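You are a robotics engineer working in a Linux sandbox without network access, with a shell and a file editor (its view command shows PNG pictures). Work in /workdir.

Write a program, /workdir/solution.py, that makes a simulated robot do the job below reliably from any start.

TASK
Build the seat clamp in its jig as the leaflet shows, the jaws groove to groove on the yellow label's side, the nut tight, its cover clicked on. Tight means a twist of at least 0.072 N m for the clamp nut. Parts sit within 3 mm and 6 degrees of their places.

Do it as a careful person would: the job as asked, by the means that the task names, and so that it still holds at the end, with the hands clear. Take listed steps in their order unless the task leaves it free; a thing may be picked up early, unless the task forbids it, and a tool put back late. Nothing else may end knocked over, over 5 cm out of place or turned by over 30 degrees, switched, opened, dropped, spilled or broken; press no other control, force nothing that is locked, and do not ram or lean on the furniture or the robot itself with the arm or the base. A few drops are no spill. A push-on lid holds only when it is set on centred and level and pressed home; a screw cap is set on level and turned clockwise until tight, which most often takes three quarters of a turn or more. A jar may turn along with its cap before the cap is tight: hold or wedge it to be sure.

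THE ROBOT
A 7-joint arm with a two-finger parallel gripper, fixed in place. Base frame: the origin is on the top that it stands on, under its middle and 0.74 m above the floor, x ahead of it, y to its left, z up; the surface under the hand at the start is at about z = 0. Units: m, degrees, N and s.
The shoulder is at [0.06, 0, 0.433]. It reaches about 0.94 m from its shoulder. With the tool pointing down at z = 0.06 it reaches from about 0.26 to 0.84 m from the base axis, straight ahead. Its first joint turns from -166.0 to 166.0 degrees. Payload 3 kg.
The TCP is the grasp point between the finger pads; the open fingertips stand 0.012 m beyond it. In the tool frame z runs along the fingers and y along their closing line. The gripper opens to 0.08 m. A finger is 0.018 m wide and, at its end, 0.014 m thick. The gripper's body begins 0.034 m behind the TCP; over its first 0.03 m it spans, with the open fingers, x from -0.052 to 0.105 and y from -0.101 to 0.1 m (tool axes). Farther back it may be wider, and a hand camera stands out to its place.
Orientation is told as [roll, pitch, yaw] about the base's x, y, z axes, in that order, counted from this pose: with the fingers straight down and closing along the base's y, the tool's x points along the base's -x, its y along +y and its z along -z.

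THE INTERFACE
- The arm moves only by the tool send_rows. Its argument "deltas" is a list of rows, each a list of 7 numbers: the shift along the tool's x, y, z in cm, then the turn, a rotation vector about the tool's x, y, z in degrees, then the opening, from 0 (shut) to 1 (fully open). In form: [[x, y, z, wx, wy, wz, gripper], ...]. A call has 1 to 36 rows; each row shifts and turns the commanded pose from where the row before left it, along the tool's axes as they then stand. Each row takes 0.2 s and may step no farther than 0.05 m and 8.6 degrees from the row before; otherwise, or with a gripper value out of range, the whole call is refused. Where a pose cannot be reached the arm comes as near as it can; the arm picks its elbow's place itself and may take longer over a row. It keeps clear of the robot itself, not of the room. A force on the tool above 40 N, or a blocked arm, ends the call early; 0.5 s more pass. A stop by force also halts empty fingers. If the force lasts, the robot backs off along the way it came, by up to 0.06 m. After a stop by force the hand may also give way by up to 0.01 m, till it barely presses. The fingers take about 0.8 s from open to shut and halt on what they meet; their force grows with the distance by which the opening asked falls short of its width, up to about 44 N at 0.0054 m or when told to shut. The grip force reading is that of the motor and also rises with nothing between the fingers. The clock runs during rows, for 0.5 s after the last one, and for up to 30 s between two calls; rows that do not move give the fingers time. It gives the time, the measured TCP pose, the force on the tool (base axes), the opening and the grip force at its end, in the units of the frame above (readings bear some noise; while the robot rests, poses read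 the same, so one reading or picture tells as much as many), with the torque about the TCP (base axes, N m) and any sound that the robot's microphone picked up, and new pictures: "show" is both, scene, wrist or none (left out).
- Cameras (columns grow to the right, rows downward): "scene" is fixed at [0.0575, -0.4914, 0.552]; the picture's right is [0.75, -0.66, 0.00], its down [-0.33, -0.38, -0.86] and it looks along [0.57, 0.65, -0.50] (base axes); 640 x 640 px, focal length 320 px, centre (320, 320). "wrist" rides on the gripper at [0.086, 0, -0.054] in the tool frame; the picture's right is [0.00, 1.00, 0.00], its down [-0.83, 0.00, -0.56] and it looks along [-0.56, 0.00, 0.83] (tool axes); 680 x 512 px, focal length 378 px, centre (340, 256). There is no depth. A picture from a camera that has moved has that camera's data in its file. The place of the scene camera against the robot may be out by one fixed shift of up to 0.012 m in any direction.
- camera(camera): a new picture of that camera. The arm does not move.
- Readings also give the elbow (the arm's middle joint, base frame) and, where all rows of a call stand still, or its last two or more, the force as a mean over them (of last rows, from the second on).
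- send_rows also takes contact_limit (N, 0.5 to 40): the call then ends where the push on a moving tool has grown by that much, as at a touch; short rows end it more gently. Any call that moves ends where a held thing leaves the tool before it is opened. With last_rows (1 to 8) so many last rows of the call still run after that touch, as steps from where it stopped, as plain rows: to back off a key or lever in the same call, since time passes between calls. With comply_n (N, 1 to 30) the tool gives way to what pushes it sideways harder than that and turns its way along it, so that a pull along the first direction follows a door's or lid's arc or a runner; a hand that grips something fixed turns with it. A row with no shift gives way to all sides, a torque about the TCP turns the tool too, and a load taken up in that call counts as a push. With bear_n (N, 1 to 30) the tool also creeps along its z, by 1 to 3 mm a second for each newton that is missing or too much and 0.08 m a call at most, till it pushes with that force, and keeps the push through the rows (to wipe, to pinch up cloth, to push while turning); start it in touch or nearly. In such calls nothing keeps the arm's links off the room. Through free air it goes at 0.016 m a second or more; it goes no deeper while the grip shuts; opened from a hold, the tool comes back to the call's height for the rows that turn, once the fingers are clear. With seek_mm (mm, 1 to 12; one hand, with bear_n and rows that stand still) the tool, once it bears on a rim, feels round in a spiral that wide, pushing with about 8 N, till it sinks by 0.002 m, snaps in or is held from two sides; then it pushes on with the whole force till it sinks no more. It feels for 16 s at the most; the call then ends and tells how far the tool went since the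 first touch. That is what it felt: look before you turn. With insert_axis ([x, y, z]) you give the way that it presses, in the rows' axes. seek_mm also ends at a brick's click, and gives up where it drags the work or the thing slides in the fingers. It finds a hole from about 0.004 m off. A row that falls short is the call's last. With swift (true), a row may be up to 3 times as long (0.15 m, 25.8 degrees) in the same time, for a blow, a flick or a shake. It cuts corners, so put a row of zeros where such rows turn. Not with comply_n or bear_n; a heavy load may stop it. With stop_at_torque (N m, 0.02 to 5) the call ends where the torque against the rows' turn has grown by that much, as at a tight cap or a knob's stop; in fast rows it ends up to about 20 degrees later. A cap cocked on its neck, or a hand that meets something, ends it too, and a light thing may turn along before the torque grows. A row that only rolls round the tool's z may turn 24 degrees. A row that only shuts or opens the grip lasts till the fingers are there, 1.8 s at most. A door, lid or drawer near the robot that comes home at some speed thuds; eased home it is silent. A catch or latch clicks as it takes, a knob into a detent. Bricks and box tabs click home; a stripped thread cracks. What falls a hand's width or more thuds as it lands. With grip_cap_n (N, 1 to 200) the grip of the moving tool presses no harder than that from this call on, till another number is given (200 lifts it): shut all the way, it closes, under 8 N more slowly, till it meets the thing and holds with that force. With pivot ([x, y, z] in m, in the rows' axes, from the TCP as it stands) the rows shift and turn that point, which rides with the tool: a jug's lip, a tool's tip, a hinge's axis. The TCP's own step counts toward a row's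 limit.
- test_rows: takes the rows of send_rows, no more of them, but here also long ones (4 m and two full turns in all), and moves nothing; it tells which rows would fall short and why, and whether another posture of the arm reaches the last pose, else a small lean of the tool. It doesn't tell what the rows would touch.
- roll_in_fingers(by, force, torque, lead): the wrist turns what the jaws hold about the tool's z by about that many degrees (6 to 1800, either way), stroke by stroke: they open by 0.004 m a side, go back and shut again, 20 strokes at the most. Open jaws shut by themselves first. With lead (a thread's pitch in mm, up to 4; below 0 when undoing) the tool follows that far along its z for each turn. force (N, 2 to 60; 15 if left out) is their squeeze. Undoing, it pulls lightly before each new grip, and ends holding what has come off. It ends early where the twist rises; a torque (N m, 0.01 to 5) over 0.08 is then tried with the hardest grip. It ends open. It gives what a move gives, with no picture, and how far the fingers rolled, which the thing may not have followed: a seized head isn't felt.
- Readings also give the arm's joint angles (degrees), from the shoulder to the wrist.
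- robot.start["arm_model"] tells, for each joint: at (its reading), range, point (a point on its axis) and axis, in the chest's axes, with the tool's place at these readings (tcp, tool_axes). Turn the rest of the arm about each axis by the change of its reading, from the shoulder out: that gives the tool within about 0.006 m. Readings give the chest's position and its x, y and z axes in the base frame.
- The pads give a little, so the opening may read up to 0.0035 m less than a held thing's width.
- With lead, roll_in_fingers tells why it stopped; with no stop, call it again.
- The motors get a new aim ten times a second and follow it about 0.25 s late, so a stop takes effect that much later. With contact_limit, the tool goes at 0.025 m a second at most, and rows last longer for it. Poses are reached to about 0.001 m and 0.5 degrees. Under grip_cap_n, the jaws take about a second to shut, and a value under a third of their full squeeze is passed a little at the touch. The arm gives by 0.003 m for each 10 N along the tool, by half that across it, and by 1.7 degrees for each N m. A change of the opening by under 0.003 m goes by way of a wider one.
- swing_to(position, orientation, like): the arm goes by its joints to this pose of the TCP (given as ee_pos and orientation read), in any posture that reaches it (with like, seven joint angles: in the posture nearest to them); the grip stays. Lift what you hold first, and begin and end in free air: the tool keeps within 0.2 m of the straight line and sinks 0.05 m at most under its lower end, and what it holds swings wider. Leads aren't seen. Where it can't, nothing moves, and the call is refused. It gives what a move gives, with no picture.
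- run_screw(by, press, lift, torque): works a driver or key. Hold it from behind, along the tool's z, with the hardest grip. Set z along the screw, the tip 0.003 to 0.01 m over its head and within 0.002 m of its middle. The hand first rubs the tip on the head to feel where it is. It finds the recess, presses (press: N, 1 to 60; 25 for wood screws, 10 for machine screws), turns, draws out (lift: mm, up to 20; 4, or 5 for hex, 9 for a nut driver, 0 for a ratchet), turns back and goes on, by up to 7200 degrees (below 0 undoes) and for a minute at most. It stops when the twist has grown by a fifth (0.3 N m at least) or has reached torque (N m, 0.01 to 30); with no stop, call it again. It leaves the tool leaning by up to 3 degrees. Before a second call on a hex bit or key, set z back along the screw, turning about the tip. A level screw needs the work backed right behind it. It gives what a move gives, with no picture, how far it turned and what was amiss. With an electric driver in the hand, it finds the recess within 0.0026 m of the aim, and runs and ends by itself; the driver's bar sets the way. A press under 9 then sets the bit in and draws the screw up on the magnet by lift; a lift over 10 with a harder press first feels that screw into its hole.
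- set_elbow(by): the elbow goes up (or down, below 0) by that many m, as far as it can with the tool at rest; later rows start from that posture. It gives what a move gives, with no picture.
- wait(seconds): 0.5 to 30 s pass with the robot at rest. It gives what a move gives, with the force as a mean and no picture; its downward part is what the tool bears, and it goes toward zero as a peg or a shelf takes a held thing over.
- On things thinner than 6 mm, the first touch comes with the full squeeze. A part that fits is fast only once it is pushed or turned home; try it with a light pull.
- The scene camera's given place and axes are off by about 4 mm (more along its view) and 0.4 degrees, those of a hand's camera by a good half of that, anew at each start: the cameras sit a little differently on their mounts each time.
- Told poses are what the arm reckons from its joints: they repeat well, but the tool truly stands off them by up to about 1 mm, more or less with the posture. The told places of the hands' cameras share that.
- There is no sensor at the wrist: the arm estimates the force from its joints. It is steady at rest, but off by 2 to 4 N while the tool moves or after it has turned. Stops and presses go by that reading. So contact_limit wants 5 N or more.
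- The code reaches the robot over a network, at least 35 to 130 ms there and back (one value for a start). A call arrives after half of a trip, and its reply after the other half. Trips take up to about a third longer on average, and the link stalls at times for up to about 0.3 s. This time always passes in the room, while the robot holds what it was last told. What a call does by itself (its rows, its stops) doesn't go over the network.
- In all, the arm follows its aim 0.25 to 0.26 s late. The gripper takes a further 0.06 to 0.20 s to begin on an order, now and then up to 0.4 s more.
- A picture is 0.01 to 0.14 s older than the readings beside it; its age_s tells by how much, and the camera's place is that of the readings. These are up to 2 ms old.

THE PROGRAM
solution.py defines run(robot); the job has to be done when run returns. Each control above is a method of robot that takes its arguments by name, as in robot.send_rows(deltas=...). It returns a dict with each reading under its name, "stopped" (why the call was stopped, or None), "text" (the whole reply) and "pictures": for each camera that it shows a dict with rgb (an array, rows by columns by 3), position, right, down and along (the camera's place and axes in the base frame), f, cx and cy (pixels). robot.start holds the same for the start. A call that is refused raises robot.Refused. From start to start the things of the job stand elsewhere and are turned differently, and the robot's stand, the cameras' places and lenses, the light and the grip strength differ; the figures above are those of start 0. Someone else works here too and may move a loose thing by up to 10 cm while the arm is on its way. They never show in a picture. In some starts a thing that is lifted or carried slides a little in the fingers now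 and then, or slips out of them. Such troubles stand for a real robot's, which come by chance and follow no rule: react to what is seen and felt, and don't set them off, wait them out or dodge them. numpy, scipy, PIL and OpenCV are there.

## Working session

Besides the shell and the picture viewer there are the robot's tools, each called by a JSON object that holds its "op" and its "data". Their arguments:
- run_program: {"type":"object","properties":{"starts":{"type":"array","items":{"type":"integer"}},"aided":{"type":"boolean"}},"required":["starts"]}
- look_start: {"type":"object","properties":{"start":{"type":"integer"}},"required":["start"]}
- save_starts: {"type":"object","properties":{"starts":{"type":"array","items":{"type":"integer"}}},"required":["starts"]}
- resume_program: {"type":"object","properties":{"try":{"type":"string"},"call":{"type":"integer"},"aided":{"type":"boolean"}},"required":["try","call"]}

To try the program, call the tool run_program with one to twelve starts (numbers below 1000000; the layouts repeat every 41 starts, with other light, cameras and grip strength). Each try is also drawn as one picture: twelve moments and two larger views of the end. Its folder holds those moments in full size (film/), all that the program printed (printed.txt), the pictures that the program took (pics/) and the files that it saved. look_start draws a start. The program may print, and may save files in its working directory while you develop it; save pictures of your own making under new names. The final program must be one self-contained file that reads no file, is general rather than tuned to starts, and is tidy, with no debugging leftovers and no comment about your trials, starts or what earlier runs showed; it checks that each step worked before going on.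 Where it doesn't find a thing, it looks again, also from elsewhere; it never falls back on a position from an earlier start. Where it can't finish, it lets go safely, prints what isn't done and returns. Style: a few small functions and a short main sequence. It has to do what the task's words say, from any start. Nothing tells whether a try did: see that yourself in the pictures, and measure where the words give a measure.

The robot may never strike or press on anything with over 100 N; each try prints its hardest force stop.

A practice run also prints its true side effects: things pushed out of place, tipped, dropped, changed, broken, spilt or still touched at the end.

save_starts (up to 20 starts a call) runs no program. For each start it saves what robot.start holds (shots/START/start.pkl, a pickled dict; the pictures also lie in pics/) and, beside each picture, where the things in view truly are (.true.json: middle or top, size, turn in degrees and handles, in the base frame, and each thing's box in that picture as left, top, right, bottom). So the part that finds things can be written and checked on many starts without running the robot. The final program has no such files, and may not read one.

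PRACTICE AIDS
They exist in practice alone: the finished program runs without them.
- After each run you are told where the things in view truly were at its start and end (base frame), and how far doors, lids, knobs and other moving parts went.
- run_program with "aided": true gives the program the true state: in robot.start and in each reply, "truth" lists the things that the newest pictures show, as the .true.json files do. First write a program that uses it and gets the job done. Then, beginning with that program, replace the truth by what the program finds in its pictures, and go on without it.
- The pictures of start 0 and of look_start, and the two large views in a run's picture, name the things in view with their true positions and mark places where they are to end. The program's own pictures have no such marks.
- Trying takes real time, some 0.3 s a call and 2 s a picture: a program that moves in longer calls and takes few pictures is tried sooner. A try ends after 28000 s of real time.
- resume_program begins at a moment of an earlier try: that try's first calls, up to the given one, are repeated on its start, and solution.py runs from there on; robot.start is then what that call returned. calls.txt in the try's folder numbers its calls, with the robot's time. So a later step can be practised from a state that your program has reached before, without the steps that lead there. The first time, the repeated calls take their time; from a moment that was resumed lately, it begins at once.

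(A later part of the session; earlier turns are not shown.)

```bash
cd /workdir/dev; ls; cat build.sh; wc -l src/*; cat src/10_geometry.py src/20_shapes.py src/30_parts.py
```

```text
base.py
build.sh
c1.py
c2.py
cal.pkl
cm.py
coarse.py
d1.py
data.py
e1.py
e2.py
f1.py
f2.py
f3.py
f3b.py
f4.py
f5.py
f6.py
h1.py
hook.py
lay.py
lib.py
m1.png
m2.png
mont.py
o1.txt
src
t1.py
t2.py
t3.py
t4.py
t5.py
t6.py
t7.py
t8.py
truth.py
#!/bin/bash
cd /workdir/dev; cat src/*.py "$@" > ../solution.py; python -m py_compile ../solution.py && wc -l ../solution.py
   73 src/10_geometry.py
  133 src/20_shapes.py
  102 src/30_parts.py
  182 src/40_vision.py
  164 src/50_arm.py
  251 src/60_bench.py
  203 src/70_work.py
 1108 total
"""Builds the seat clamp in its jig.

Lengths are in mm and angles in degrees. Poses are 4 x 4 matrices in the robot's base frame. The jig's own frame
lies on the table under the pocket, with the yellow label towards -y and the leaflet towards +y.
"""
from dataclasses import dataclass, field
from functools import cached_property, reduce
from itertools import product

import cv2
import numpy as np
from numpy.linalg import inv
from scipy.optimize import least_squares
from scipy.spatial.transform import Rotation


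class Trouble(Exception):
    """A step went wrong."""


# ---------------------------------------------------------------- geometry

def shift(x=0.0, y=0.0, z=0.0):
    pose = np.eye(4)
    pose[:3, 3] = x, y, z
    return pose


def turn(axes, angles):
    pose = np.eye(4)
    pose[:3, :3] = Rotation.from_euler(axes, angles, degrees=True).as_matrix()
    return pose


def apply(pose, points):
    return np.asarray(points) @ np.swapaxes(pose[..., :3, :3], -1, -2) + pose[..., None, :3, 3]


def nudged(pose, change, axes=np.eye(3)):
    """The pose, shifted and turned about its own origin by six numbers that count along the given axes."""
    result = shift(*(pose[:3, 3] + axes @ change[:3]))
    result[:3, :3] = Rotation.from_rotvec(axes @ change[3:], degrees=True).as_matrix() @ pose[:3, :3]
    return result


def difference(start, end):
    """The shift and the turn that lead from one pose to another, in the first one's axes."""
    step = inv(start) @ end
    return np.r_[step[:3, 3], Rotation.from_matrix(step[:3, :3]).as_rotvec(degrees=True)]


def length(vectors):
    return np.linalg.norm(vectors, axis=-1)


def unit(vectors):
    return vectors / (length(vectors)[..., None] + 1e-9)


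def angle_of(x, y):
    return np.degrees(np.arctan2(y, x))


def wrapped(angle):
    return (angle + 180) % 360 - 180


def lattice(step, *ranges):
    """Points that fill a box."""
    axes = [np.linspace(low, high, int(round((high - low) / step)) + 1) for low, high in ranges]
    return np.stack(np.meshgrid(*axes), -1).reshape(-1, len(ranges))


# ---------------------------------------------------------------- shapes, as distances that are negative inside

def union(*shapes):
    return reduce(np.minimum, shapes)


def common(*shapes):
    return reduce(np.maximum, shapes)


def radius(a, b):
    return np.sqrt(a * a + b * b)


def box(x, y, z, half_x, half_y, half_z):
    return common(abs(x) - half_x, abs(y) - half_y, abs(z) - half_z)


def bolt_shape(x, y, z):
    """Head down."""
    shank = common(box(x, y, z + 6, 4, 4, 30.5), (abs(x) + abs(y) - 7.1) * 0.707)
    thread = common(radius(x, y) - 3.8, abs(z) - 37)
    return union(box(x, y, z + 31.7, 6.4, 6.4, 5), shank, thread)


def washer_shape(x, y, z):
    return common(abs(radius(x, y) - 8.3) - 2.8, abs(z) - 1)


def jaw_shape(x, y, z, half_width, half_height):
    """Groove up, at the -y end."""
    plate = common(radius(x, np.maximum(y, 0)) - half_width, -3.75 - half_width - y, abs(z) - half_height)
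    return common(plate, 4.45 - common(abs(x), abs(y)), 3.5 - radius(y + 11.9, z - half_height - 1.3))


def black_jaw_shape(x, y, z):
    return jaw_shape(x, y, z, 14.7, 3.45)


def silver_jaw_shape(x, y, z):
    serration = abs(np.sin(10 * np.arctan2(y, x))) * 1.1 - 0.45
    return common(jaw_shape(x, y, z, 15, 3.9), -common(serration, abs(radius(x, y) - 11.2) - 2.9, z + 3.5))


def band_shape(x, y, z):
    """The ears' holes on the z axis, the loop towards +y."""
    outside = union(radius(y - 29.1, z) - 13.35, common(abs(z) - 9.9, y - 29.1))
    return common(outside, -1.8 - outside, radius(x, np.minimum(y, 0)) - 11, 5.6 - radius(x, y))


def nut_shape(x, y, z):
    """Flange down, flats towards x."""
    hexagon = common(abs(x), 0.5 * abs(x) + 0.866 * abs(y)) - 6.5
    flange = common(radius(x, y) - 8.6, z + 3.2)
    return common(union(hexagon, flange), 4.2 - radius(x, y), abs(z) - 4.2)


def cover_shape(x, y, z):
    """Open side down."""
    outside = radius(np.maximum(radius(x, y) - 8.7, 0), np.maximum(z - 3.6, 0)) - 3
    return common(outside, -6.6 - z, -common(radius(x, y) - 9.8, z - 3))


def normals(shape, points):
    here = shape(*points.T)
    return unit(np.stack([shape(*(points + step).T) - here for step in np.eye(3) * 0.01], -1))


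class Solid:
    """A shape with points on its skin and the edges that it shows."""

    def __init__(self, shape):
        self.shape = shape
        points = lattice(1.5, (-18, 18), (-21, 45), (-39, 39))
        points = points[abs(shape(*points.T)) < 0.8]
        for _ in range(3):
            points = points - shape(*points.T)[:, None] * normals(shape, points)
        self.skin = points
        self.middle = (points.min(0) + points.max(0)) / 2
        self.size = length(points - self.middle).max() + 1.5

    def trace(self, eye, rays):
        """How far each ray goes till it meets the shape; infinite where it misses."""
        distance = length(self.middle - eye)
        depth, going = np.full(len(rays), distance - self.size), np.arange(len(rays))
        for _ in range(50):
            gap = self.shape(*(eye + rays[going] * depth[going, None]).T.astype("f4", order="C"))
            depth[going] += gap
            going = going[(gap > 0.02) & (depth[going] < distance + self.size)]
        depth[self.shape(*(eye + rays * depth[:, None]).T) > 0.1] = np.inf
        return depth

    def edges(self, eye, spacing):
        """Points and directions of the outline and creases seen from the eye, all in the solid's frame."""
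        ahead = self.middle - eye
        right = unit(np.cross(ahead, (0.9, 0.4, 0.1)))
        down = unit(np.cross(ahead, right))
        count = int(2 * self.size / spacing)
        steps = np.linspace(-self.size, self.size, 3 * count + 1)
        rays = unit(ahead + steps[None, :, None] * right + steps[:, None, None] * down)
        depth = self.trace(eye, rays.reshape(-1, 3)).reshape(rays.shape[:2])
        met = np.isfinite(depth)
        points = eye + rays[met] * depth[met, None]
        facing = normals(self.shape, points)
        planes = np.zeros((*met.shape, 4), "f4")
        planes[met] = np.c_[facing, (facing * (points - self.middle)).sum(1) / 10]
        falling, rising = planes[1:, 1:] - planes[:-1, :-1], planes[:-1, 1:] - planes[1:, :-1]
        tensor = edge_tensor((falling + rising) / 2, (falling - rising) / 2)
        marked = tensor[..., 2:] > 0.16
        nearest = union(depth[1:, 1:], depth[:-1, :-1], depth[:-1, 1:], depth[1:, :-1])[..., None]
        points = eye + (rays[1:, 1:] + rays[:-1, :-1]) / 2 * np.where(marked, nearest, 0)
        cells = (np.dstack([points, tensor[..., :2], marked]) * marked).reshape(count, 3, count, 3, 6).sum((1, 3))
        cells = cells[cells[..., 5] > 1]
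        angle = np.arctan2(cells[:, 4:5], cells[:, 3:4]) / 2
        return cells[:, :3] / cells[:, 5:], np.cos(angle) * down - np.sin(angle) * right


class JigMarks:
    """The rims of the jig's label and of its top."""
    size = 40

    @staticmethod
    def edges(eye, spacing):
        points, directions = [], []
        for y, half_x, half_y in ((-29.8, 30.2, 7.05), (10, 49.9, 49.9)):
            corners = np.array([(-1, -1, 0), (1, -1, 0), (1, 1, 0), (-1, 1, 0)]) * (half_x, half_y, 0) + (0, y, JIG_TOP)
            for start, end in zip(corners, np.roll(corners, 1, axis=0)):
                shares = np.linspace(0.1, 0.9, int(min(length(end - start), 50) / spacing))
                points += [start + share * (end - start) for share in shares]
                directions += [unit(end - start)] * len(shares)
        return np.array(points), np.array(directions)


# ---------------------------------------------------------------- the parts and the work board

JIG_TOP, BOLT_TIP = 34, 98
NUT_TRAVEL = 7.6
FIXTURES = [  # middle, half sizes and top, in the jig's frame
    (0, 40, 280, 150, 12),  # board
    (0, 10, 60, 20, 23), (0, 10, 20, 60, 23),  # cleats
    (0, 10, 50, 50, JIG_TOP), (0, 29, 14, 7, 54),  # jig and cradle
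    (-150, 100, 13, 13, 23), (-120, 39, 8, 5, 21),  # bolt stand and band rest
    *((x, y, half, half, top) for x in (-190, -120, 120, 190) for y in (-70, 10)
      for half, top in ((7, 24), (3, 29))),  # pegs and their pins
]
CONTRAST, BLUE, RED = range(3)
PAD_SPOTS = ((0, 3, 0), (0, 7, 0.4), (0, 11, 1), (6.5, 9.5, 1.4), (-6.5, 9.5, 1.4))  # tool x, tool z, cost


@dataclass
class Pinch:
    """Two opposite places on a part: the closing line is the y axis of the frame."""
    frame: np.ndarray
    width: float
    cost: float = 0.0
    for_fitting: bool = True


class Kind:
    """A sort of part: its shape, the turns that leave it the same, how it lies, and how it can be held."""

    def __init__(self, shape, pinches, rests, spin=360, reversible=False, colour=CONTRAST, pad_spots=PAD_SPOTS):
        self.solid, self.colour, self.is_round = Solid(shape), colour, spin < 90
        flips = (0, 180) if reversible else (0,)
        self.alike = [turn("zy", angles) for angles in product(range(0, 360, spin), flips)]
        self.rests = [self.laid_down(turn("xy", angles) @ shift(*-self.solid.middle)) for angles in rests]
        self.grasps = np.rec.fromrecords([
            (pinch.frame @ turn("ZY", (side, pitch)) @ shift(-x, 0, -z), pinch.width, pinch.width + room,
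             pinch.cost + cost + 0.8 * (room < 10), pinch.for_fitting)
            for pinch, side, pitch, (x, z, cost), room
            in product(pinches, (0, 180), range(0, 360, 15), pad_spots, (15, 6))
        ], dtype=[("pose", float, (4, 4)), ("width", float), ("opening", float), ("cost", float), ("for_fitting", bool)])

    def laid_down(self, pose):
        return shift(z=-self.heights(pose)[0]) @ pose

    def heights(self, pose):
        z = apply(pose, self.solid.skin)[:, 2]
        return z.min(), z.max()


@dataclass(eq=False)
class Part:
    """Seat and peg are in the jig's frame; the pose is None while the part's place is unknown."""
    name: str
    kind: Kind
    seat: np.ndarray
    peg: np.ndarray = None
    entry: float = BOLT_TIP
    travel: float = 0.0
    snaps: bool = False
    pose: np.ndarray = None
    failed_grips: list = field(default_factory=list)

    @property
    def middle(self):
        return apply(self.pose, self.kind.solid.middle)[0]


def all_round(width):
    return [Pinch(turn("z", angle), width) for angle in range(0, 180, 30)]


def jaw_kind(shape):
    pinches = [Pinch(shift(y=-3) @ turn("z", 90), 30), Pinch(shift(y=-1.9), 33.7, 0.8)]
    return Kind(shape, pinches, [(0, 0), (90, 0), (180, 0), (0, 90), (0, -90)])


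def clamp_parts():
    """The parts in the leaflet's order."""
    bolt = Kind(bolt_shape, [Pinch(shift(z=z) @ turn("z", angle), 8, cost)
                             for z, cost in ((14, 0), (25, 2)) for angle in (0, 90)], [(0, 92)], spin=90)
    washer = Kind(washer_shape, all_round(22), [(0, 0)], spin=30, reversible=True)
    black, silver = jaw_kind(black_jaw_shape), jaw_kind(silver_jaw_shape)
    band = Kind(band_shape, [Pinch(shift(0, 21, 10) @ turn("z", 90), 22),
                             Pinch(shift(0, 15.5, 3) @ turn("x", -12.6), 54.4, 1, for_fitting=False)],
                [(5, 0), (0, 90)], reversible=True, colour=BLUE, pad_spots=PAD_SPOTS[:2])
    nut = Kind(nut_shape, [Pinch(turn("z", angle), *((13, 0) if angle % 60 else (15, 2))) for angle in range(0, 180, 30)],
               [(0, 0), (0, 105), (0, 180)], spin=30, pad_spots=((0, 10.3, 0), (5, 8, 1), (-5, 8, 1)))
    cover = Kind(cover_shape, all_round(23.4), [(0, 0), (0, 90), (0, 180)], spin=30, colour=RED)
    over = turn("y", 180)
    return [
        Part("bolt", bolt, shift(z=61.2), shift(-150, 100, 49.2), entry=JIG_TOP),
        Part("lower washer", washer, shift(z=35.4), shift(-120, -70, 25.4)),
        Part("lower black jaw", black, shift(z=39.9), shift(-190, -70, 27.9)),
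        Part("lower silver jaw", silver, shift(z=47.4) @ over, shift(-190, 10, 28.4) @ over),
        Part("band", band, shift(z=61.4)),
        Part("upper silver jaw", silver, shift(z=75.4), shift(190, 10, 28.4)),
        Part("upper black jaw", black, shift(z=82.9) @ over, shift(190, -70, 27.9) @ over),
        Part("upper washer", washer, shift(z=87.4), shift(120, -70, 25.4)),
        Part("nut", nut, shift(z=92.4 + NUT_TRAVEL), shift(120, 10, 28.4), travel=NUT_TRAVEL),
        Part("cover", cover, shift(z=96.7), snaps=True),
    ]
```

```bash
cd /workdir/dev; cat src/40_vision.py src/50_arm.py
```

```text
# ---------------------------------------------------------------- pictures

ROUGH, FINE = 1.6, 0.7  # spacing of the points on a model's edges
SEEN, SURE = 0.3, 0.42  # matches


def edge_tensor(across, down):
    """From slopes in several channels: the doubled edge angle's cosine and sine times the energy, and the energy."""
    xx, xy, yy = (across * across).sum(-1), (across * down).sum(-1), (down * down).sum(-1)
    return np.dstack([xx - yy, 2 * xy, xx + yy])


def doubled(across):
    return np.stack([across[:, 0] ** 2 - across[:, 1] ** 2, 2 * across[:, 0] * across[:, 1]], -1)


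def sample(image, pixels):
    """The image's values at rows of pixels; zero outside it."""
    return cv2.remap(image, pixels.astype("f4"), None, cv2.INTER_LINEAR)


def blurred(image, sigma):
    return cv2.GaussianBlur(image.astype("f4"), (0, 0), sigma)


def widened(image, margin):
    return cv2.dilate(image, cv2.getStructuringElement(cv2.MORPH_ELLIPSE, (2 * margin + 1,) * 2))


class View:
    """A picture and the pose of its camera."""

    def __init__(self, picture, camera):
        self.rgb, self.camera = picture["rgb"], camera
        self.focal, self.centre = picture["f"], np.array([picture["cx"], picture["cy"]]) - 0.5

    def pixels(self, points):
        local = (points - self.camera[:3, 3]) @ self.camera[:3, :3]
        return local[..., :2] / np.maximum(local[..., 2:], 1) * self.focal + self.centre

    def ground(self, pixels, height):
        """Where the pixels' rays meet a level plane."""
        rays = np.c_[(pixels - self.centre) / self.focal, np.ones(len(pixels))] @ self.camera[:3, :3].T
        return self.camera[:3, 3] + rays * (height - self.camera[2, 3]) / np.minimum(rays[:, 2:], -0.01)

    @cached_property
    def tones(self):
        """Logarithms of red, green and blue, whose differences don't change with the light."""
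        return np.log(blurred(self.rgb, 1) + 10)

    @cached_property
    def tensor(self):
        smooth = blurred(self.rgb, 0.7)
        light = blurred(self.rgb.mean(2), 4)[..., None] + 25
        return edge_tensor(*(cv2.Scharr(smooth, -1, *way) / 32 / light for way in ((1, 0), (0, 1))))

    @cached_property
    def faint(self):
        """The energy of an edge that barely stands out from the picture's grain."""
        return 6 * float(np.percentile(self.tensor[::4, ::4, 2], 40)) + 1e-4

    @cached_property
    def directions(self):
        """For each spacing, doubled edge angles as vectors that are nearly of unit length along any clear edge."""
        energy = self.tensor[..., 2] + 1e-9
        sharp = 1 - cv2.morphologyEx(energy, cv2.MORPH_OPEN, np.ones((7, 7))) / energy
        fine = self.tensor[..., :2] * (sharp ** 2 / (cv2.dilate(energy, np.ones((3, 3))) + self.faint))[..., None]
        return {FINE: fine, ROUGH: blurred(fine, 2.2)}

    def outline(self, solid, pose, spacing):
        """The solid's edges here: their points in its own frame, and their normals in the picture."""
        points, directions = solid.edges((inv(pose) @ self.camera)[:3, 3], spacing)
        along = unit(self.pixels(apply(pose, points + directions)) - self.pixels(apply(pose, points)))
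        return points, along[:, ::-1] * (1, -1)

    def nearest_edges(self, pixels, across, reach):
        """How far along each normal the picture has an edge, and how clear that edge is."""
        steps = np.arange(-reach, reach + 1.0)
        tensor = sample(self.tensor, pixels + steps[:, None, None] * across)
        energy = np.maximum((tensor[..., :2] * doubled(across)).sum(-1), 0)
        before, here, after = np.sqrt([energy[:-2], energy[1:-1], energy[2:]])
        clarity = (here >= before) * (here > after) * here / (here + 2 * np.sqrt(self.faint))
        peak = np.argmax(clarity / (1 + (steps[1:-1, None] / reach) ** 2), axis=0), np.arange(len(pixels))
        between = (after - before)[peak] / (2 * (2 * here - before - after)[peak].clip(1e-6))
        return steps[1:-1][peak[0]] + between.clip(-0.5, 0.5), clarity[peak]


def match(solid, views, pose, offsets=np.zeros((1, 3)), spacing=FINE):
    """For each shift of the pose, how well the views show the solid's edges there: 0 by chance, about 1 at best."""
    scores = np.zeros(len(offsets))
    for view in views:
        points, across = view.outline(solid, pose, spacing)
        found = sample(view.directions[spacing], view.pixels(apply(pose, points) + offsets[:, None]))
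        usual = 9 * solid.size / spacing
        count = (usual + 2 * len(points)) / 3 if spacing == FINE else (2 * usual + len(points)) / 3
        scores += found.reshape(len(offsets), -1) @ doubled(across).ravel() / count
    return scores / len(views)


def ranked(fits):
    """Pairs of a match and a pose, the best first."""
    return sorted(fits, key=lambda fit: -fit[0])


def slide(solid, views, pose, offsets):
    """The best rough fit among shifts of the pose."""
    scores = match(solid, views, pose, offsets, ROUGH)
    return scores.max(), shift(*offsets[scores.argmax()]) @ pose


def tip(solid, views, fit):
    """Improves a rough fit by tipping the solid step by step."""
    offsets = lattice(1.2, *[(-2.4, 2.4)] * 3)
    for angle in (16, 16, 8, 8):
        tips = [shift(*solid.middle) @ turn(*way) @ shift(*-solid.middle) for way in product("xyz", (-angle, angle))]
        fit = ranked([fit] + [slide(solid, views, fit[1] @ each, offsets) for each in tips])[0]
    return fit


def refine(solid, views, pose, freedom, axes=np.eye(3), prior=None):
    """Pulls the solid's edges onto those in the views; freedom tells how far it may be from the prior pose."""
    prior = pose if prior is None else prior
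    for reach in (6, 4, 3, 3):
        strayed = (difference(prior, pose).reshape(2, 3) @ prior[:3, :3].T @ axes).ravel()
        slopes, misses = [np.diag(1 / np.array(freedom))], [-strayed / freedom]
        for view in views:
            points, across = view.outline(solid, pose, FINE)
            pixels = view.pixels(apply(pose, points))
            miss, clarity = view.nearest_edges(pixels, across, reach)
            moved = [view.pixels(apply(nudged(pose, step, axes), points)) - pixels for step in np.eye(6) * 0.1]
            slopes.append((np.array(moved) * across).sum(-1).T / 0.1 * clarity[:, None])
            misses.append(miss * clarity)
        slopes, misses, change = np.vstack(slopes), np.concatenate(misses), np.zeros(6)
        for tolerance in np.geomspace(reach / 2, 0.5, 6):
            weights = 0.4 / np.sqrt(1 + ((misses - slopes @ change) / tolerance) ** 2)
            weights[:6] = 1
            change = np.linalg.lstsq(slopes * weights[:, None], misses * weights, rcond=None)[0]
        pose = nudged(pose, change, axes)
    return match(solid, views, pose)[0], pose


def fit_lying(kind, views, spot, floors):
    """Fits of a part that lies or leans in any way near a spot, on ground between two heights."""
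    solid, spread, fits = kind.solid, 4 + 0.4 * kind.solid.size, []
    offsets = lattice(2, (-spread, spread), (-spread, spread), (floors[0] / 2, floors[1] / 2 + 2)) * (1, 1, 2)
    for rest in kind.rests:
        poses = [shift(*spot[:2]) @ turn("z", yaw) @ rest for yaw in range(0, 360, 18)]
        for fit in ranked(slide(solid, views, pose, offsets) for pose in poses)[:2]:
            fits.append(refine(solid, views, fit[1], (3, 3, 3, 0.5, 0.5, 10)))
            score, pose = refine(solid, views, tip(solid, views, fit)[1], (3, 3, 3, 10, 10, 10))
            fits.append((score - 0.06, pose))
    return fits


def fit_held(solid, view, tool, hold):
    """The tool's pose in the frame of the part that it holds, which may have slid or swung since the last look."""
    axes, expected = tool[:3, :3], tool @ inv(hold)
    offsets = lattice(1, (-7, 7), (0, 0), (-5, 4 + 0.6 * solid.size)) @ axes.T
    swings = np.arange(-40, 41, 8)
    rough = [slide(solid, [view], tool @ turn("y", swing) @ inv(hold), offsets) for swing in swings]
    rough = ranked((score * (1 - abs(swing) / 150), pose) for (score, pose), swing in zip(rough, swings))
    moved = ranked(refine(solid, [view], pose, (2, 1, 8, 2, 10, 2), axes, expected) for _, pose in rough[:4])[0]
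    steady = refine(solid, [view], expected, (0.5, 0.5, 0.5, 1, 1, 1), axes)
    score, pose = moved if moved[0] > steady[0] + 0.06 else steady
    if score < 0.22:
        raise Trouble("its place in the fingers is unclear")
    return inv(pose) @ tool


def fit_jig(view):
    """Fits of the jig to each yellow patch that has the label's size."""
    red, green, blue = view.tones.transpose(2, 0, 1)
    yellow = (green - blue > 0.45) & (abs(red - green - 0.1) < 0.2)
    for contour in cv2.findContours(yellow.astype("u1"), cv2.RETR_EXTERNAL, cv2.CHAIN_APPROX_NONE)[0]:
        middle, sides, angle = cv2.minAreaRect(view.ground(contour[:, 0], JIG_TOP)[:, :2].astype("f4"))
        if 48 < max(sides) < 72 and 8 < min(sides) < 22:
            for way in (0, 180):
                guess = shift(*middle) @ turn("z", angle + way + 90 * (sides[1] > sides[0])) @ shift(y=30)
                guess = slide(JigMarks, [view], guess, lattice(2, *[(-6, 6)] * 3))[1]
                yield refine(JigMarks, [view], guess, (5, 5, 5, 0.1, 0.1, 5))


# ---------------------------------------------------------------- the arm

SHOULDER = np.array([60, 0, 433])
OPEN = 80
EMPTY_HEIGHT, LADEN_HEIGHT = 125, 145  # of the TCP on its way
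TOUCH = 6  # N


def tool_pose(position, yaw, pitch=0.0):
    """The closing line is level; a positive pitch lifts the camera."""
    return shift(*position) @ turn("ZY", (yaw, 180 + pitch))


def yaw_of(tool):
    return angle_of(tool[..., 1, 1], -tool[..., 0, 1])


def pitch_of(tool):
    return angle_of(-tool[..., 2, 2], tool[..., 2, 0])


def bearing_of(tool):
    return angle_of(tool[..., 0, 3] - SHOULDER[0], tool[..., 1, 3])


def wrist_of(tool):
    """About how far the last joint is from the middle of its range."""
    return wrapped(bearing_of(tool) - yaw_of(tool) + 45)


def levelled(tools):
    """The nearest tool poses with a level closing line."""
    result = tools.copy()
    result[..., :3, 1] = unit(tools[..., :3, 1] * (1, 1, 0))
    result[..., :3, 0] = unit(np.cross(result[..., :3, 1], tools[..., :3, 2]))
    result[..., :3, 2] = np.cross(result[..., :3, 0], result[..., :3, 1])
    return result


def at_least(tool, height):
    return shift(z=max(0, height - tool[2, 3])) @ tool


def strain(tools):
    """A cost that grows as the tool leans and the joints near their ends; infinite out of reach."""
    pointing = tools[:, :3, 2]
    flange = tools[:, :3, 3] - 207 * pointing - SHOULDER
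    along, aside = (flange * pointing).sum(1), length(np.cross(flange, pointing)) - 88
    reach, wrist = np.hypot(along, aside), abs(wrist_of(tools))
    bend = angle_of(along, aside) - np.degrees(np.arccos(np.clip((47600 + reach ** 2) / (786 * reach), -1, 1))) - 12
    lean = abs(pitch_of(tools))
    cost = lean / 30 + np.maximum(wrist + lean - 125, 0) / 15 + np.maximum(reach - 690, 0) / 10 + (bend < -20)
    return np.where((reach > 205) & (reach < 711) & (bend > -31) & (wrist < 160), cost, np.inf)


class Arm:
    """Moves the tool to poses, and keeps the pose that it was last told to reach."""

    def __init__(self, robot):
        self.robot, self.state, self.heard = robot, robot.start, ""
        self.aim, self.opening = self.tool, OPEN
        self.mount = shift(85.6, 0, -54.3) @ turn("ZX", (90, -34.2))

    @property
    def tool(self):
        return shift(*np.array(self.state["ee_pos"]) * 1000) @ turn("xyz", self.state["orientation"]) @ turn("y", 180)

    @property
    def width(self):
        return self.state["width"] * 1000

    @property
    def safe_height(self):
        return EMPTY_HEIGHT if self.opening else LADEN_HEIGHT

    def note(self, reply):
        """Takes in a reply, and tells why the call ended early if it did."""
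        self.state = reply
        self.heard += str(reply.get("heard", ""))
        reason = reply["stopped"] or next((key for key in reply if key.startswith("out of reach")), "")
        if reason:
            self.aim = self.tool
        return reason

    def rows(self, path, step, swing=8):
        rows = []
        for start, end in zip(path, path[1:]):
            change = difference(start, end)
            count = int(np.ceil(max(length(change[:3]) / step, length(change[3:]) / swing) - 1e-4))
            for done in range(count):
                back = Rotation.from_rotvec(-change[3:] * done / count, degrees=True)
                rows.append(np.r_[back.apply(change[:3]) / 10 / count, change[3:] / count, self.opening / OPEN].tolist())
        return rows or [[0.0] * 6 + [self.opening / OPEN]]

    def send(self, rows, **options):
        for first in range(0, len(rows), 36):
            reason = self.note(self.robot.send_rows(deltas=rows[first:first + 36], **options))
            if "force" in reason and "contact_limit" in options:
                return
            if reason:
                raise Trouble(reason)

    def move(self, *path, step=20):
        rows, self.aim = self.rows([self.aim, *path], step), path[-1]
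        self.send(rows)

    def route(self, start, end):
        """Poses that lead up, across and down; the tool stands upright to turn, the way that the wrist can go."""
        up, over = at_least(start, self.safe_height), at_least(end, self.safe_height)
        wrist = wrist_of(start)
        if start is self.aim:
            joint = self.state["joint angles"][6] + 45
            wrist = joint + wrapped(wrist - joint)
        swing = wrapped(bearing_of(end) - bearing_of(start)) - wrist_of(end) + wrist
        across = [tool_pose(up[:3, 3] * (1 - share) + over[:3, 3] * share, yaw_of(start) + swing * share)
                  for share in np.linspace(0, 1, 2 + int(abs(swing) / 150)) if abs(swing) > 25]
        return [up, *across, over, end]

    def travel(self, end):
        self.move(*self.route(self.aim, end), step=40 if self.opening else 20)

    def reaches(self, *ends):
        path = [self.aim]
        for end in ends:
            path += self.route(path[-1], end)
        try:
            return "would fall short" not in self.robot.test_rows(deltas=self.rows(path, 1000, 170))
        except self.robot.Refused:
            return False

    def settle(self, pose):
        """Moves to a pose and makes up for what the joints' friction leaves over."""
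        for _ in range(3):
            self.move(pose, step=10)
            self.aim = self.tool
            if length((self.aim - pose)[:3, 3]) < 0.45:
                return

    def lower(self, pose, force=TOUCH):
        """Eases to a pose or to a touch, and tells how far above the pose it ended."""
        near = shift(z=min(3, max(0, self.aim[2, 3] - pose[2, 3]))) @ pose
        rows, self.aim = self.rows([self.aim, near], 4) + self.rows([near, pose], 1), pose
        self.send(rows, contact_limit=force)
        return self.tool[2, 3] - pose[2, 3]

    def rise(self):
        self.move(at_least(self.aim, self.safe_height))

    def grip(self, opening):
        if opening != self.opening:
            self.opening = float(opening)
            self.send(self.rows([], 1))

    def look(self):
        self.send(self.rows([], 1), show="wrist")
        return View(self.state["pictures"]["wrist"], self.tool @ self.mount)

    def screw(self, angle, torque, pitch):
        """Turns what is between the fingers clockwise, and tells whether the twist rose to the torque."""
        reason = self.note(self.robot.roll_in_fingers(by=angle, torque=torque, lead=pitch))
        self.aim, self.opening = self.tool, min(self.width, OPEN)
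        return "rose to the torque" in reason
```

```bash
cd /workdir/dev; cat src/60_bench.py
```

```text
# ---------------------------------------------------------------- where things are

BENCH_CORNER = np.array([-540, -460])  # of the maps of the bench, which have 1 mm cells in the jig's frame
BENCH = np.stack(np.meshgrid(np.arange(1100), np.arange(860)), -1) + BENCH_CORNER
BODY_BALLS = np.vstack([  # of 10 mm radius, in the tool's frame
    lattice(20, (-12, 12), (-92, 92), (-44, -44)), lattice(23, (-23, 23), (-92, 92), (-85, -62)),  # palm
    lattice(14, (-44, -44), (-7, 7), (-80, -52)), lattice(14, (84, 98), (-7, 7), (-74, -60)),  # camera and its clamp
    lattice(40, (-40, 40), (-80, 80), (-120, -120)), lattice(50, (-50, 50), (-50, 50), (-250, -200)),  # wrist
])
FINGER_POINTS = np.vstack([  # from the middle of a pad's face outwards
    lattice(4.5, (-9, 9), (0, 14), (12, 12)), lattice(7, (-9, 9), (0, 14), (4, 4)),
    lattice(9, (-9, 9), (0, 18), (-5, -5)), lattice(11, (-11, 11), (4, 26), (-26, -15)),
])
SURVEYS = (((0, -10), (-170, -40), (170, -40)), ((-170, 70), (170, 70), (170, -170), (-170, -170)))


def bench_values(image, points):
    """A map's values under points in the jig's frame."""
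    cells = np.rint(points[..., :2] - BENCH_CORNER).astype(int)
    return image[cells[..., 1].clip(0, image.shape[0] - 1), cells[..., 0].clip(0, image.shape[1] - 1)]


class Relief:
    """The heights of what stands on the bench, to keep the hand clear of it."""

    def __init__(self, heights, jig):
        self.from_base = inv(jig)
        self.heights = {margin: widened(heights, margin) for margin in (1, 3, 12, 18)}

    def gap(self, tools, points, margin):
        points = apply(self.from_base @ tools, points)
        return (points[..., 2] - bench_values(self.heights[margin], points)).min(-1)

    def crowding(self, tools, widths, openings):
        """A cost that grows as the hand comes near to something; infinite where it would meet it."""
        spread = [np.multiply.outer(np.broadcast_to(half, len(tools)), [[0, 1, 0]]) for half in (widths / 2, openings / 2)]
        finger = np.concatenate([FINGER_POINTS[:20] + spread[0], FINGER_POINTS + spread[1]], axis=1)
        fingers = np.concatenate([finger, finger * (1, -1, 1)], axis=1)
        free = (self.gap(tools, fingers, 1) > -0.6) & (self.gap(tools, BODY_BALLS, 12) > 12.5)
        cost = 1.0 * (self.gap(tools, fingers, 3) < -0.6) + (self.gap(tools, BODY_BALLS, 18) < 15)
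        return np.where(free, cost, np.inf)


class Bench:
    """Finds the jig and the parts with the hand's camera, and keeps track of them."""

    def __init__(self, arm, parts):
        self.arm, self.parts = arm, parts
        self.jig = self.clutter = None

    def find_jig(self):
        bearing = bearing_of(self.arm.tool)
        for swing in (0, 40, -40, 80, -80, 20, -20):
            way = np.clip(bearing + swing, -150, 150)
            self.arm.travel(shift(SHOULDER[0]) @ turn("z", way) @ tool_pose((300, 0, 340), 0))
            fits = ranked(fit_jig(self.arm.look()))
            if fits and fits[0][0] > SURE:
                self.jig = shift(*fits[0][1][:2, 3]) @ turn("z", yaw_of(fits[0][1]))
                return
        raise Trouble("the jig is nowhere in sight")

    def overhead(self, x, y):
        """The tool pose in which the camera looks straight down on a place in the jig's frame."""
        return self.jig @ tool_pose((x, y + 40, 280), 90, 34)

    def calibrate(self):
        """Measures the jig's pose and the camera's place on the hand, from views of the jig from several sides."""
        views, tools, marks = [], [], JigMarks.edges(None, 5)[0]
        for pose in [self.overhead(0, 0)] + [self.jig @ tool_pose((0, 0, EMPTY_HEIGHT), yaw) for yaw in (270, 180, 90)]:
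            self.arm.travel(pose)
            views.append(self.arm.look())
            tools.append(self.arm.tool)

        def misses(change):
            result = [change / (3, 3, 3, 0.3, 0.3, 0.3, 20, 20, 1, 0.1, 0.1, 5)]
            for view, tool, pixels in zip(views, tools, seen):
                view.camera = tool @ nudged(self.arm.mount, change[:6])
                result.append(0.3 * (view.pixels(apply(nudged(self.jig, change[6:]), marks)) - pixels).ravel())
            return np.concatenate(result)

        change = np.zeros(12)
        for spread in (14, 4, 4):
            offsets, seen = lattice(2, (-spread, spread), (-spread, spread), (-spread / 2, spread / 2)), []
            for view in views:
                guess = slide(JigMarks, [view], nudged(self.jig, change[6:]), offsets)[1]
                seen.append(view.pixels(apply(refine(JigMarks, [view], guess, (5, 5, 5, 0.5, 0.5, 2))[1], marks)))
            change = least_squares(misses, change, loss="soft_l1").x
        if misses(change).std() > 0.4:
            raise Trouble("the views of the jig disagree")
        self.arm.mount, self.jig = nudged(self.arm.mount, change[:6]), nudged(self.jig, change[6:])

    @cached_property
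    def fixed_heights(self):
        """The board with what is fixed to it, the leaflet that leans behind it, and the robot's stand."""
        x, y = BENCH.transpose(2, 0, 1)
        heights = np.where(y > 228, np.minimum((y - 210) * 1.73, 270), 0)
        for middle_x, middle_y, half_x, half_y, top in FIXTURES:
            heights[(abs(x - middle_x) <= half_x) & (abs(y - middle_y) <= half_y)] = top
        base_x, base_y = (BENCH @ self.jig[:2, :2].T + self.jig[:2, 3]).transpose(2, 0, 1)
        heights[(base_x < 148) & (base_y > -130) & (base_y < 232)] = 102
        return heights.astype("f4")

    def heights(self, without):
        heights = self.fixed_heights.copy()
        for part in self.others(without):
            skin = apply(inv(self.jig) @ part.pose, part.kind.solid.skin)
            column, row = np.rint(skin[:, :2] - BENCH_CORNER).astype(int).clip(0, np.array(heights.shape[::-1]) - 1).T
            np.maximum.at(heights, (row, column), skin[:, 2])
        return heights

    def relief(self, without=None):
        return Relief(self.heights(without), self.jig)

    def others(self, part):
        return [other for other in self.parts if other is not part and other.pose is not None]

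    def survey(self, places):
        """Maps of the bench, seen from above these places: how much stands out there, is blue, and is red."""
        floor = np.where(abs(self.fixed_heights - 30) < 20, 12, 0)
        points = apply(self.jig, np.dstack([BENCH, np.where(self.fixed_heights == JIG_TOP, JIG_TOP, floor) + 6]))
        total = np.zeros((*floor.shape, 4), "f4")
        self.arm.grip(OPEN)
        for pose in (self.overhead(*place) for place in places):
            if self.arm.reaches(pose):
                self.arm.travel(pose)
                view = self.arm.look()
                total += sample(striking(view), view.pixels(points))
        return total[..., :3] / np.maximum(total[..., 3:], 1) * (widened(self.fixed_heights, 2) < 60)[..., None]

    def take_stock(self):
        """Notes how the bench looks before the work, and finds the parts that have no peg."""
        for part in self.parts:
            part.pose = None if part.peg is None else self.jig @ part.peg
        maps = self.survey(SURVEYS[0])
        self.clutter = widened(maps[..., CONTRAST], 2)
        for part in self.parts:
            if part.pose is None and not self.try_spots(part, maps[..., part.kind.colour], self.jig[:3, 3]):
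                self.search(part)

    def look_at(self, point):
        """Two close views of a point from different sides."""
        arm, views = self.arm, []
        ways = np.array(list(product(range(0, 360, 30), (0, 50, -40), (0, 60, -60))))
        tools = np.array([tool_pose((*point[:2], EMPTY_HEIGHT), yaw_of(self.jig) + yaw) @ shift(x, y) for yaw, x, y in ways])
        costs = strain(tools) + self.relief().crowding(tools, OPEN, OPEN) + length(ways[:, 1:]) / 25
        arm.grip(OPEN)
        while len(views) < 2 and np.isfinite(costs).any():
            choice = np.argmin(costs + abs(wrist_of(tools) - wrist_of(arm.aim)) / 100 + abs(wrist_of(tools) - 50) / 120)
            if arm.reaches(tools[choice]):
                arm.travel(tools[choice])
                views.append(arm.look())
                costs[length((tools @ arm.mount - views[-1].camera)[:, :3, 3]) < 70] = np.inf
            costs[choice] = np.inf
        return views

    def accept(self, part, fits, least):
        """Takes the best fit that isn't another part for the part's pose, if it is good enough."""
        for score, pose in ranked(fits):
            middle = apply(pose, part.kind.solid.middle)[0]
            if score >= least and all(length(middle - other.middle) > 3 for other in self.others(part)
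                                      if abs(other.kind.solid.size - part.kind.solid.size) < 1):
                part.pose = upright(part.kind, pose)
                return True
        return False

    def fit_around(self, part, views, spot):
        ground = bench_values(self.heights(part), apply(inv(self.jig), spot) + lattice(4, (-12, 12), (-12, 12), (0, 0)))
        return fit_lying(part.kind, views, spot, (ground.min(), min(np.percentile(ground, 85), ground.min() + 24)))

    def try_spots(self, part, marks, near):
        """Looks closely at the most marked places on a map of the bench, till the part is found."""
        marks = blurred(marks, 0.4 * part.kind.solid.size)
        rows, columns = np.nonzero((marks == widened(marks, 12)) & (marks > 0.06))
        spots = apply(self.jig, np.c_[BENCH[rows, columns], np.zeros(len(rows))])
        for index in np.argsort(-marks[rows, columns] / (400 + length(spots - near)))[:4]:
            views = self.look_at(spots[index])
            if views and self.accept(part, self.fit_around(part, views, spots[index]), SEEN):
                return True
        return False

    def search(self, part):
        """Looks over the whole bench for a part, first where something has changed."""
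        part.pose, near = None, self.arm.tool[:3, 3]
        standing = self.heights(part)
        known = widened(((standing > 12) & (standing != JIG_TOP)).astype("f4"), 5)
        for clutter, places in product((self.clutter, 0), SURVEYS):
            marks = self.survey(places)[..., part.kind.colour]
            if part.kind.colour == CONTRAST:
                marks = np.maximum(marks - clutter - known, 0)
            if self.try_spots(part, marks, near):
                return
        raise Missing(f"the {part.name} is nowhere in sight")

    def find(self, part):
        """Measures a part's pose: where it was last, along the bolt if it went onto that, or else anywhere."""
        views = [] if part.pose is None else self.look_at(part.middle)
        if views:
            solid, place = part.kind.solid, (inv(self.jig) @ part.pose)[:3, 3]
            low, high = (-1 - part.travel, max(4, BOLT_TIP + 4 - place[2])) if length(place[:2]) < 4 else (-2, 2)
            offsets = lattice(1, (-2, 2), (-2, 2), (low, high))
            spins = (0, 20, 40) if part.travel else (0,)
            rough = ranked(slide(solid, views, part.pose @ turn("z", spin), offsets) for spin in spins)[0]
            score, pose = refine(solid, views, rough[1], (1.5, 1.5, 1.5, 3, 3, 6))
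            if self.accept(part, [(score, pose)], SURE):
                return
            tipped = refine(solid, views, tip(solid, views, rough)[1], (3, 3, 3, 10, 10, 10))
            if self.accept(part, [(score + 0.06, pose), tipped, *self.fit_around(part, views, part.middle)], SEEN):
                return
        self.search(part)

    def misfit(self, part):
        """How the part is shifted and turned from its seat."""
        errors = np.array([difference(self.jig @ part.seat, part.pose @ same) for same in part.kind.alike])
        error = errors[length(errors[:, 3:]).argmin()]
        return error * (1, 1, 1, 1, 1, not part.kind.is_round)

    def seated(self, part):
        error = self.misfit(part)
        slant = 10 if part.kind.is_round else 5
        return length(error[:2]) < 2.6 and -2.2 - part.travel < error[2] < 2.2 and length(error[3:]) < slant

    def free_spot(self, part):
        """A level frame on the bare table in front of the board, away from the other parts."""
        spots = [self.jig @ shift(x, -200) for x in (-20, -120, 80)]
        return max(spots, key=lambda spot: min([130] + [length(other.middle - spot[:3, 3]) for other in self.others(part)]))


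class Missing(Exception):
    """A part can't be found."""


def striking(view):
    """Per pixel, from 0 to 1: stands out from its surroundings, is blue, is red, and isn't hidden by a finger."""
    around = np.log(cv2.medianBlur(view.rgb, 61).astype("f4") + 10)
    red, green, blue = view.tones.transpose(2, 0, 1)
    change = view.tones - around
    contrast = abs(change.mean(2)) + 3 * length(change - change.mean(2, keepdims=True))
    rows, columns = np.indices(red.shape)
    clear = (rows < 345) | (abs(columns - view.centre[0]) < 115)
    marks = np.dstack([(contrast - 0.15) / 0.2, (blue - red - 0.3) / 0.2, (red - green - 0.5) / 0.2, clear])
    return (marks.clip(0, 1) * clear[..., None]).astype("f4")


def upright(kind, pose):
    """Of the poses that look the same, the one with z most nearly up and, for a round part on its side, y level."""
    pose = max((pose @ same for same in kind.alike[:2]), key=lambda each: round(each[2, 2], 6))
    if kind.is_round and abs(pose[2, 2]) < 0.9:
        pose = pose @ turn("z", angle_of(pose[2, 0], pose[2, 1]))
    return pose
```

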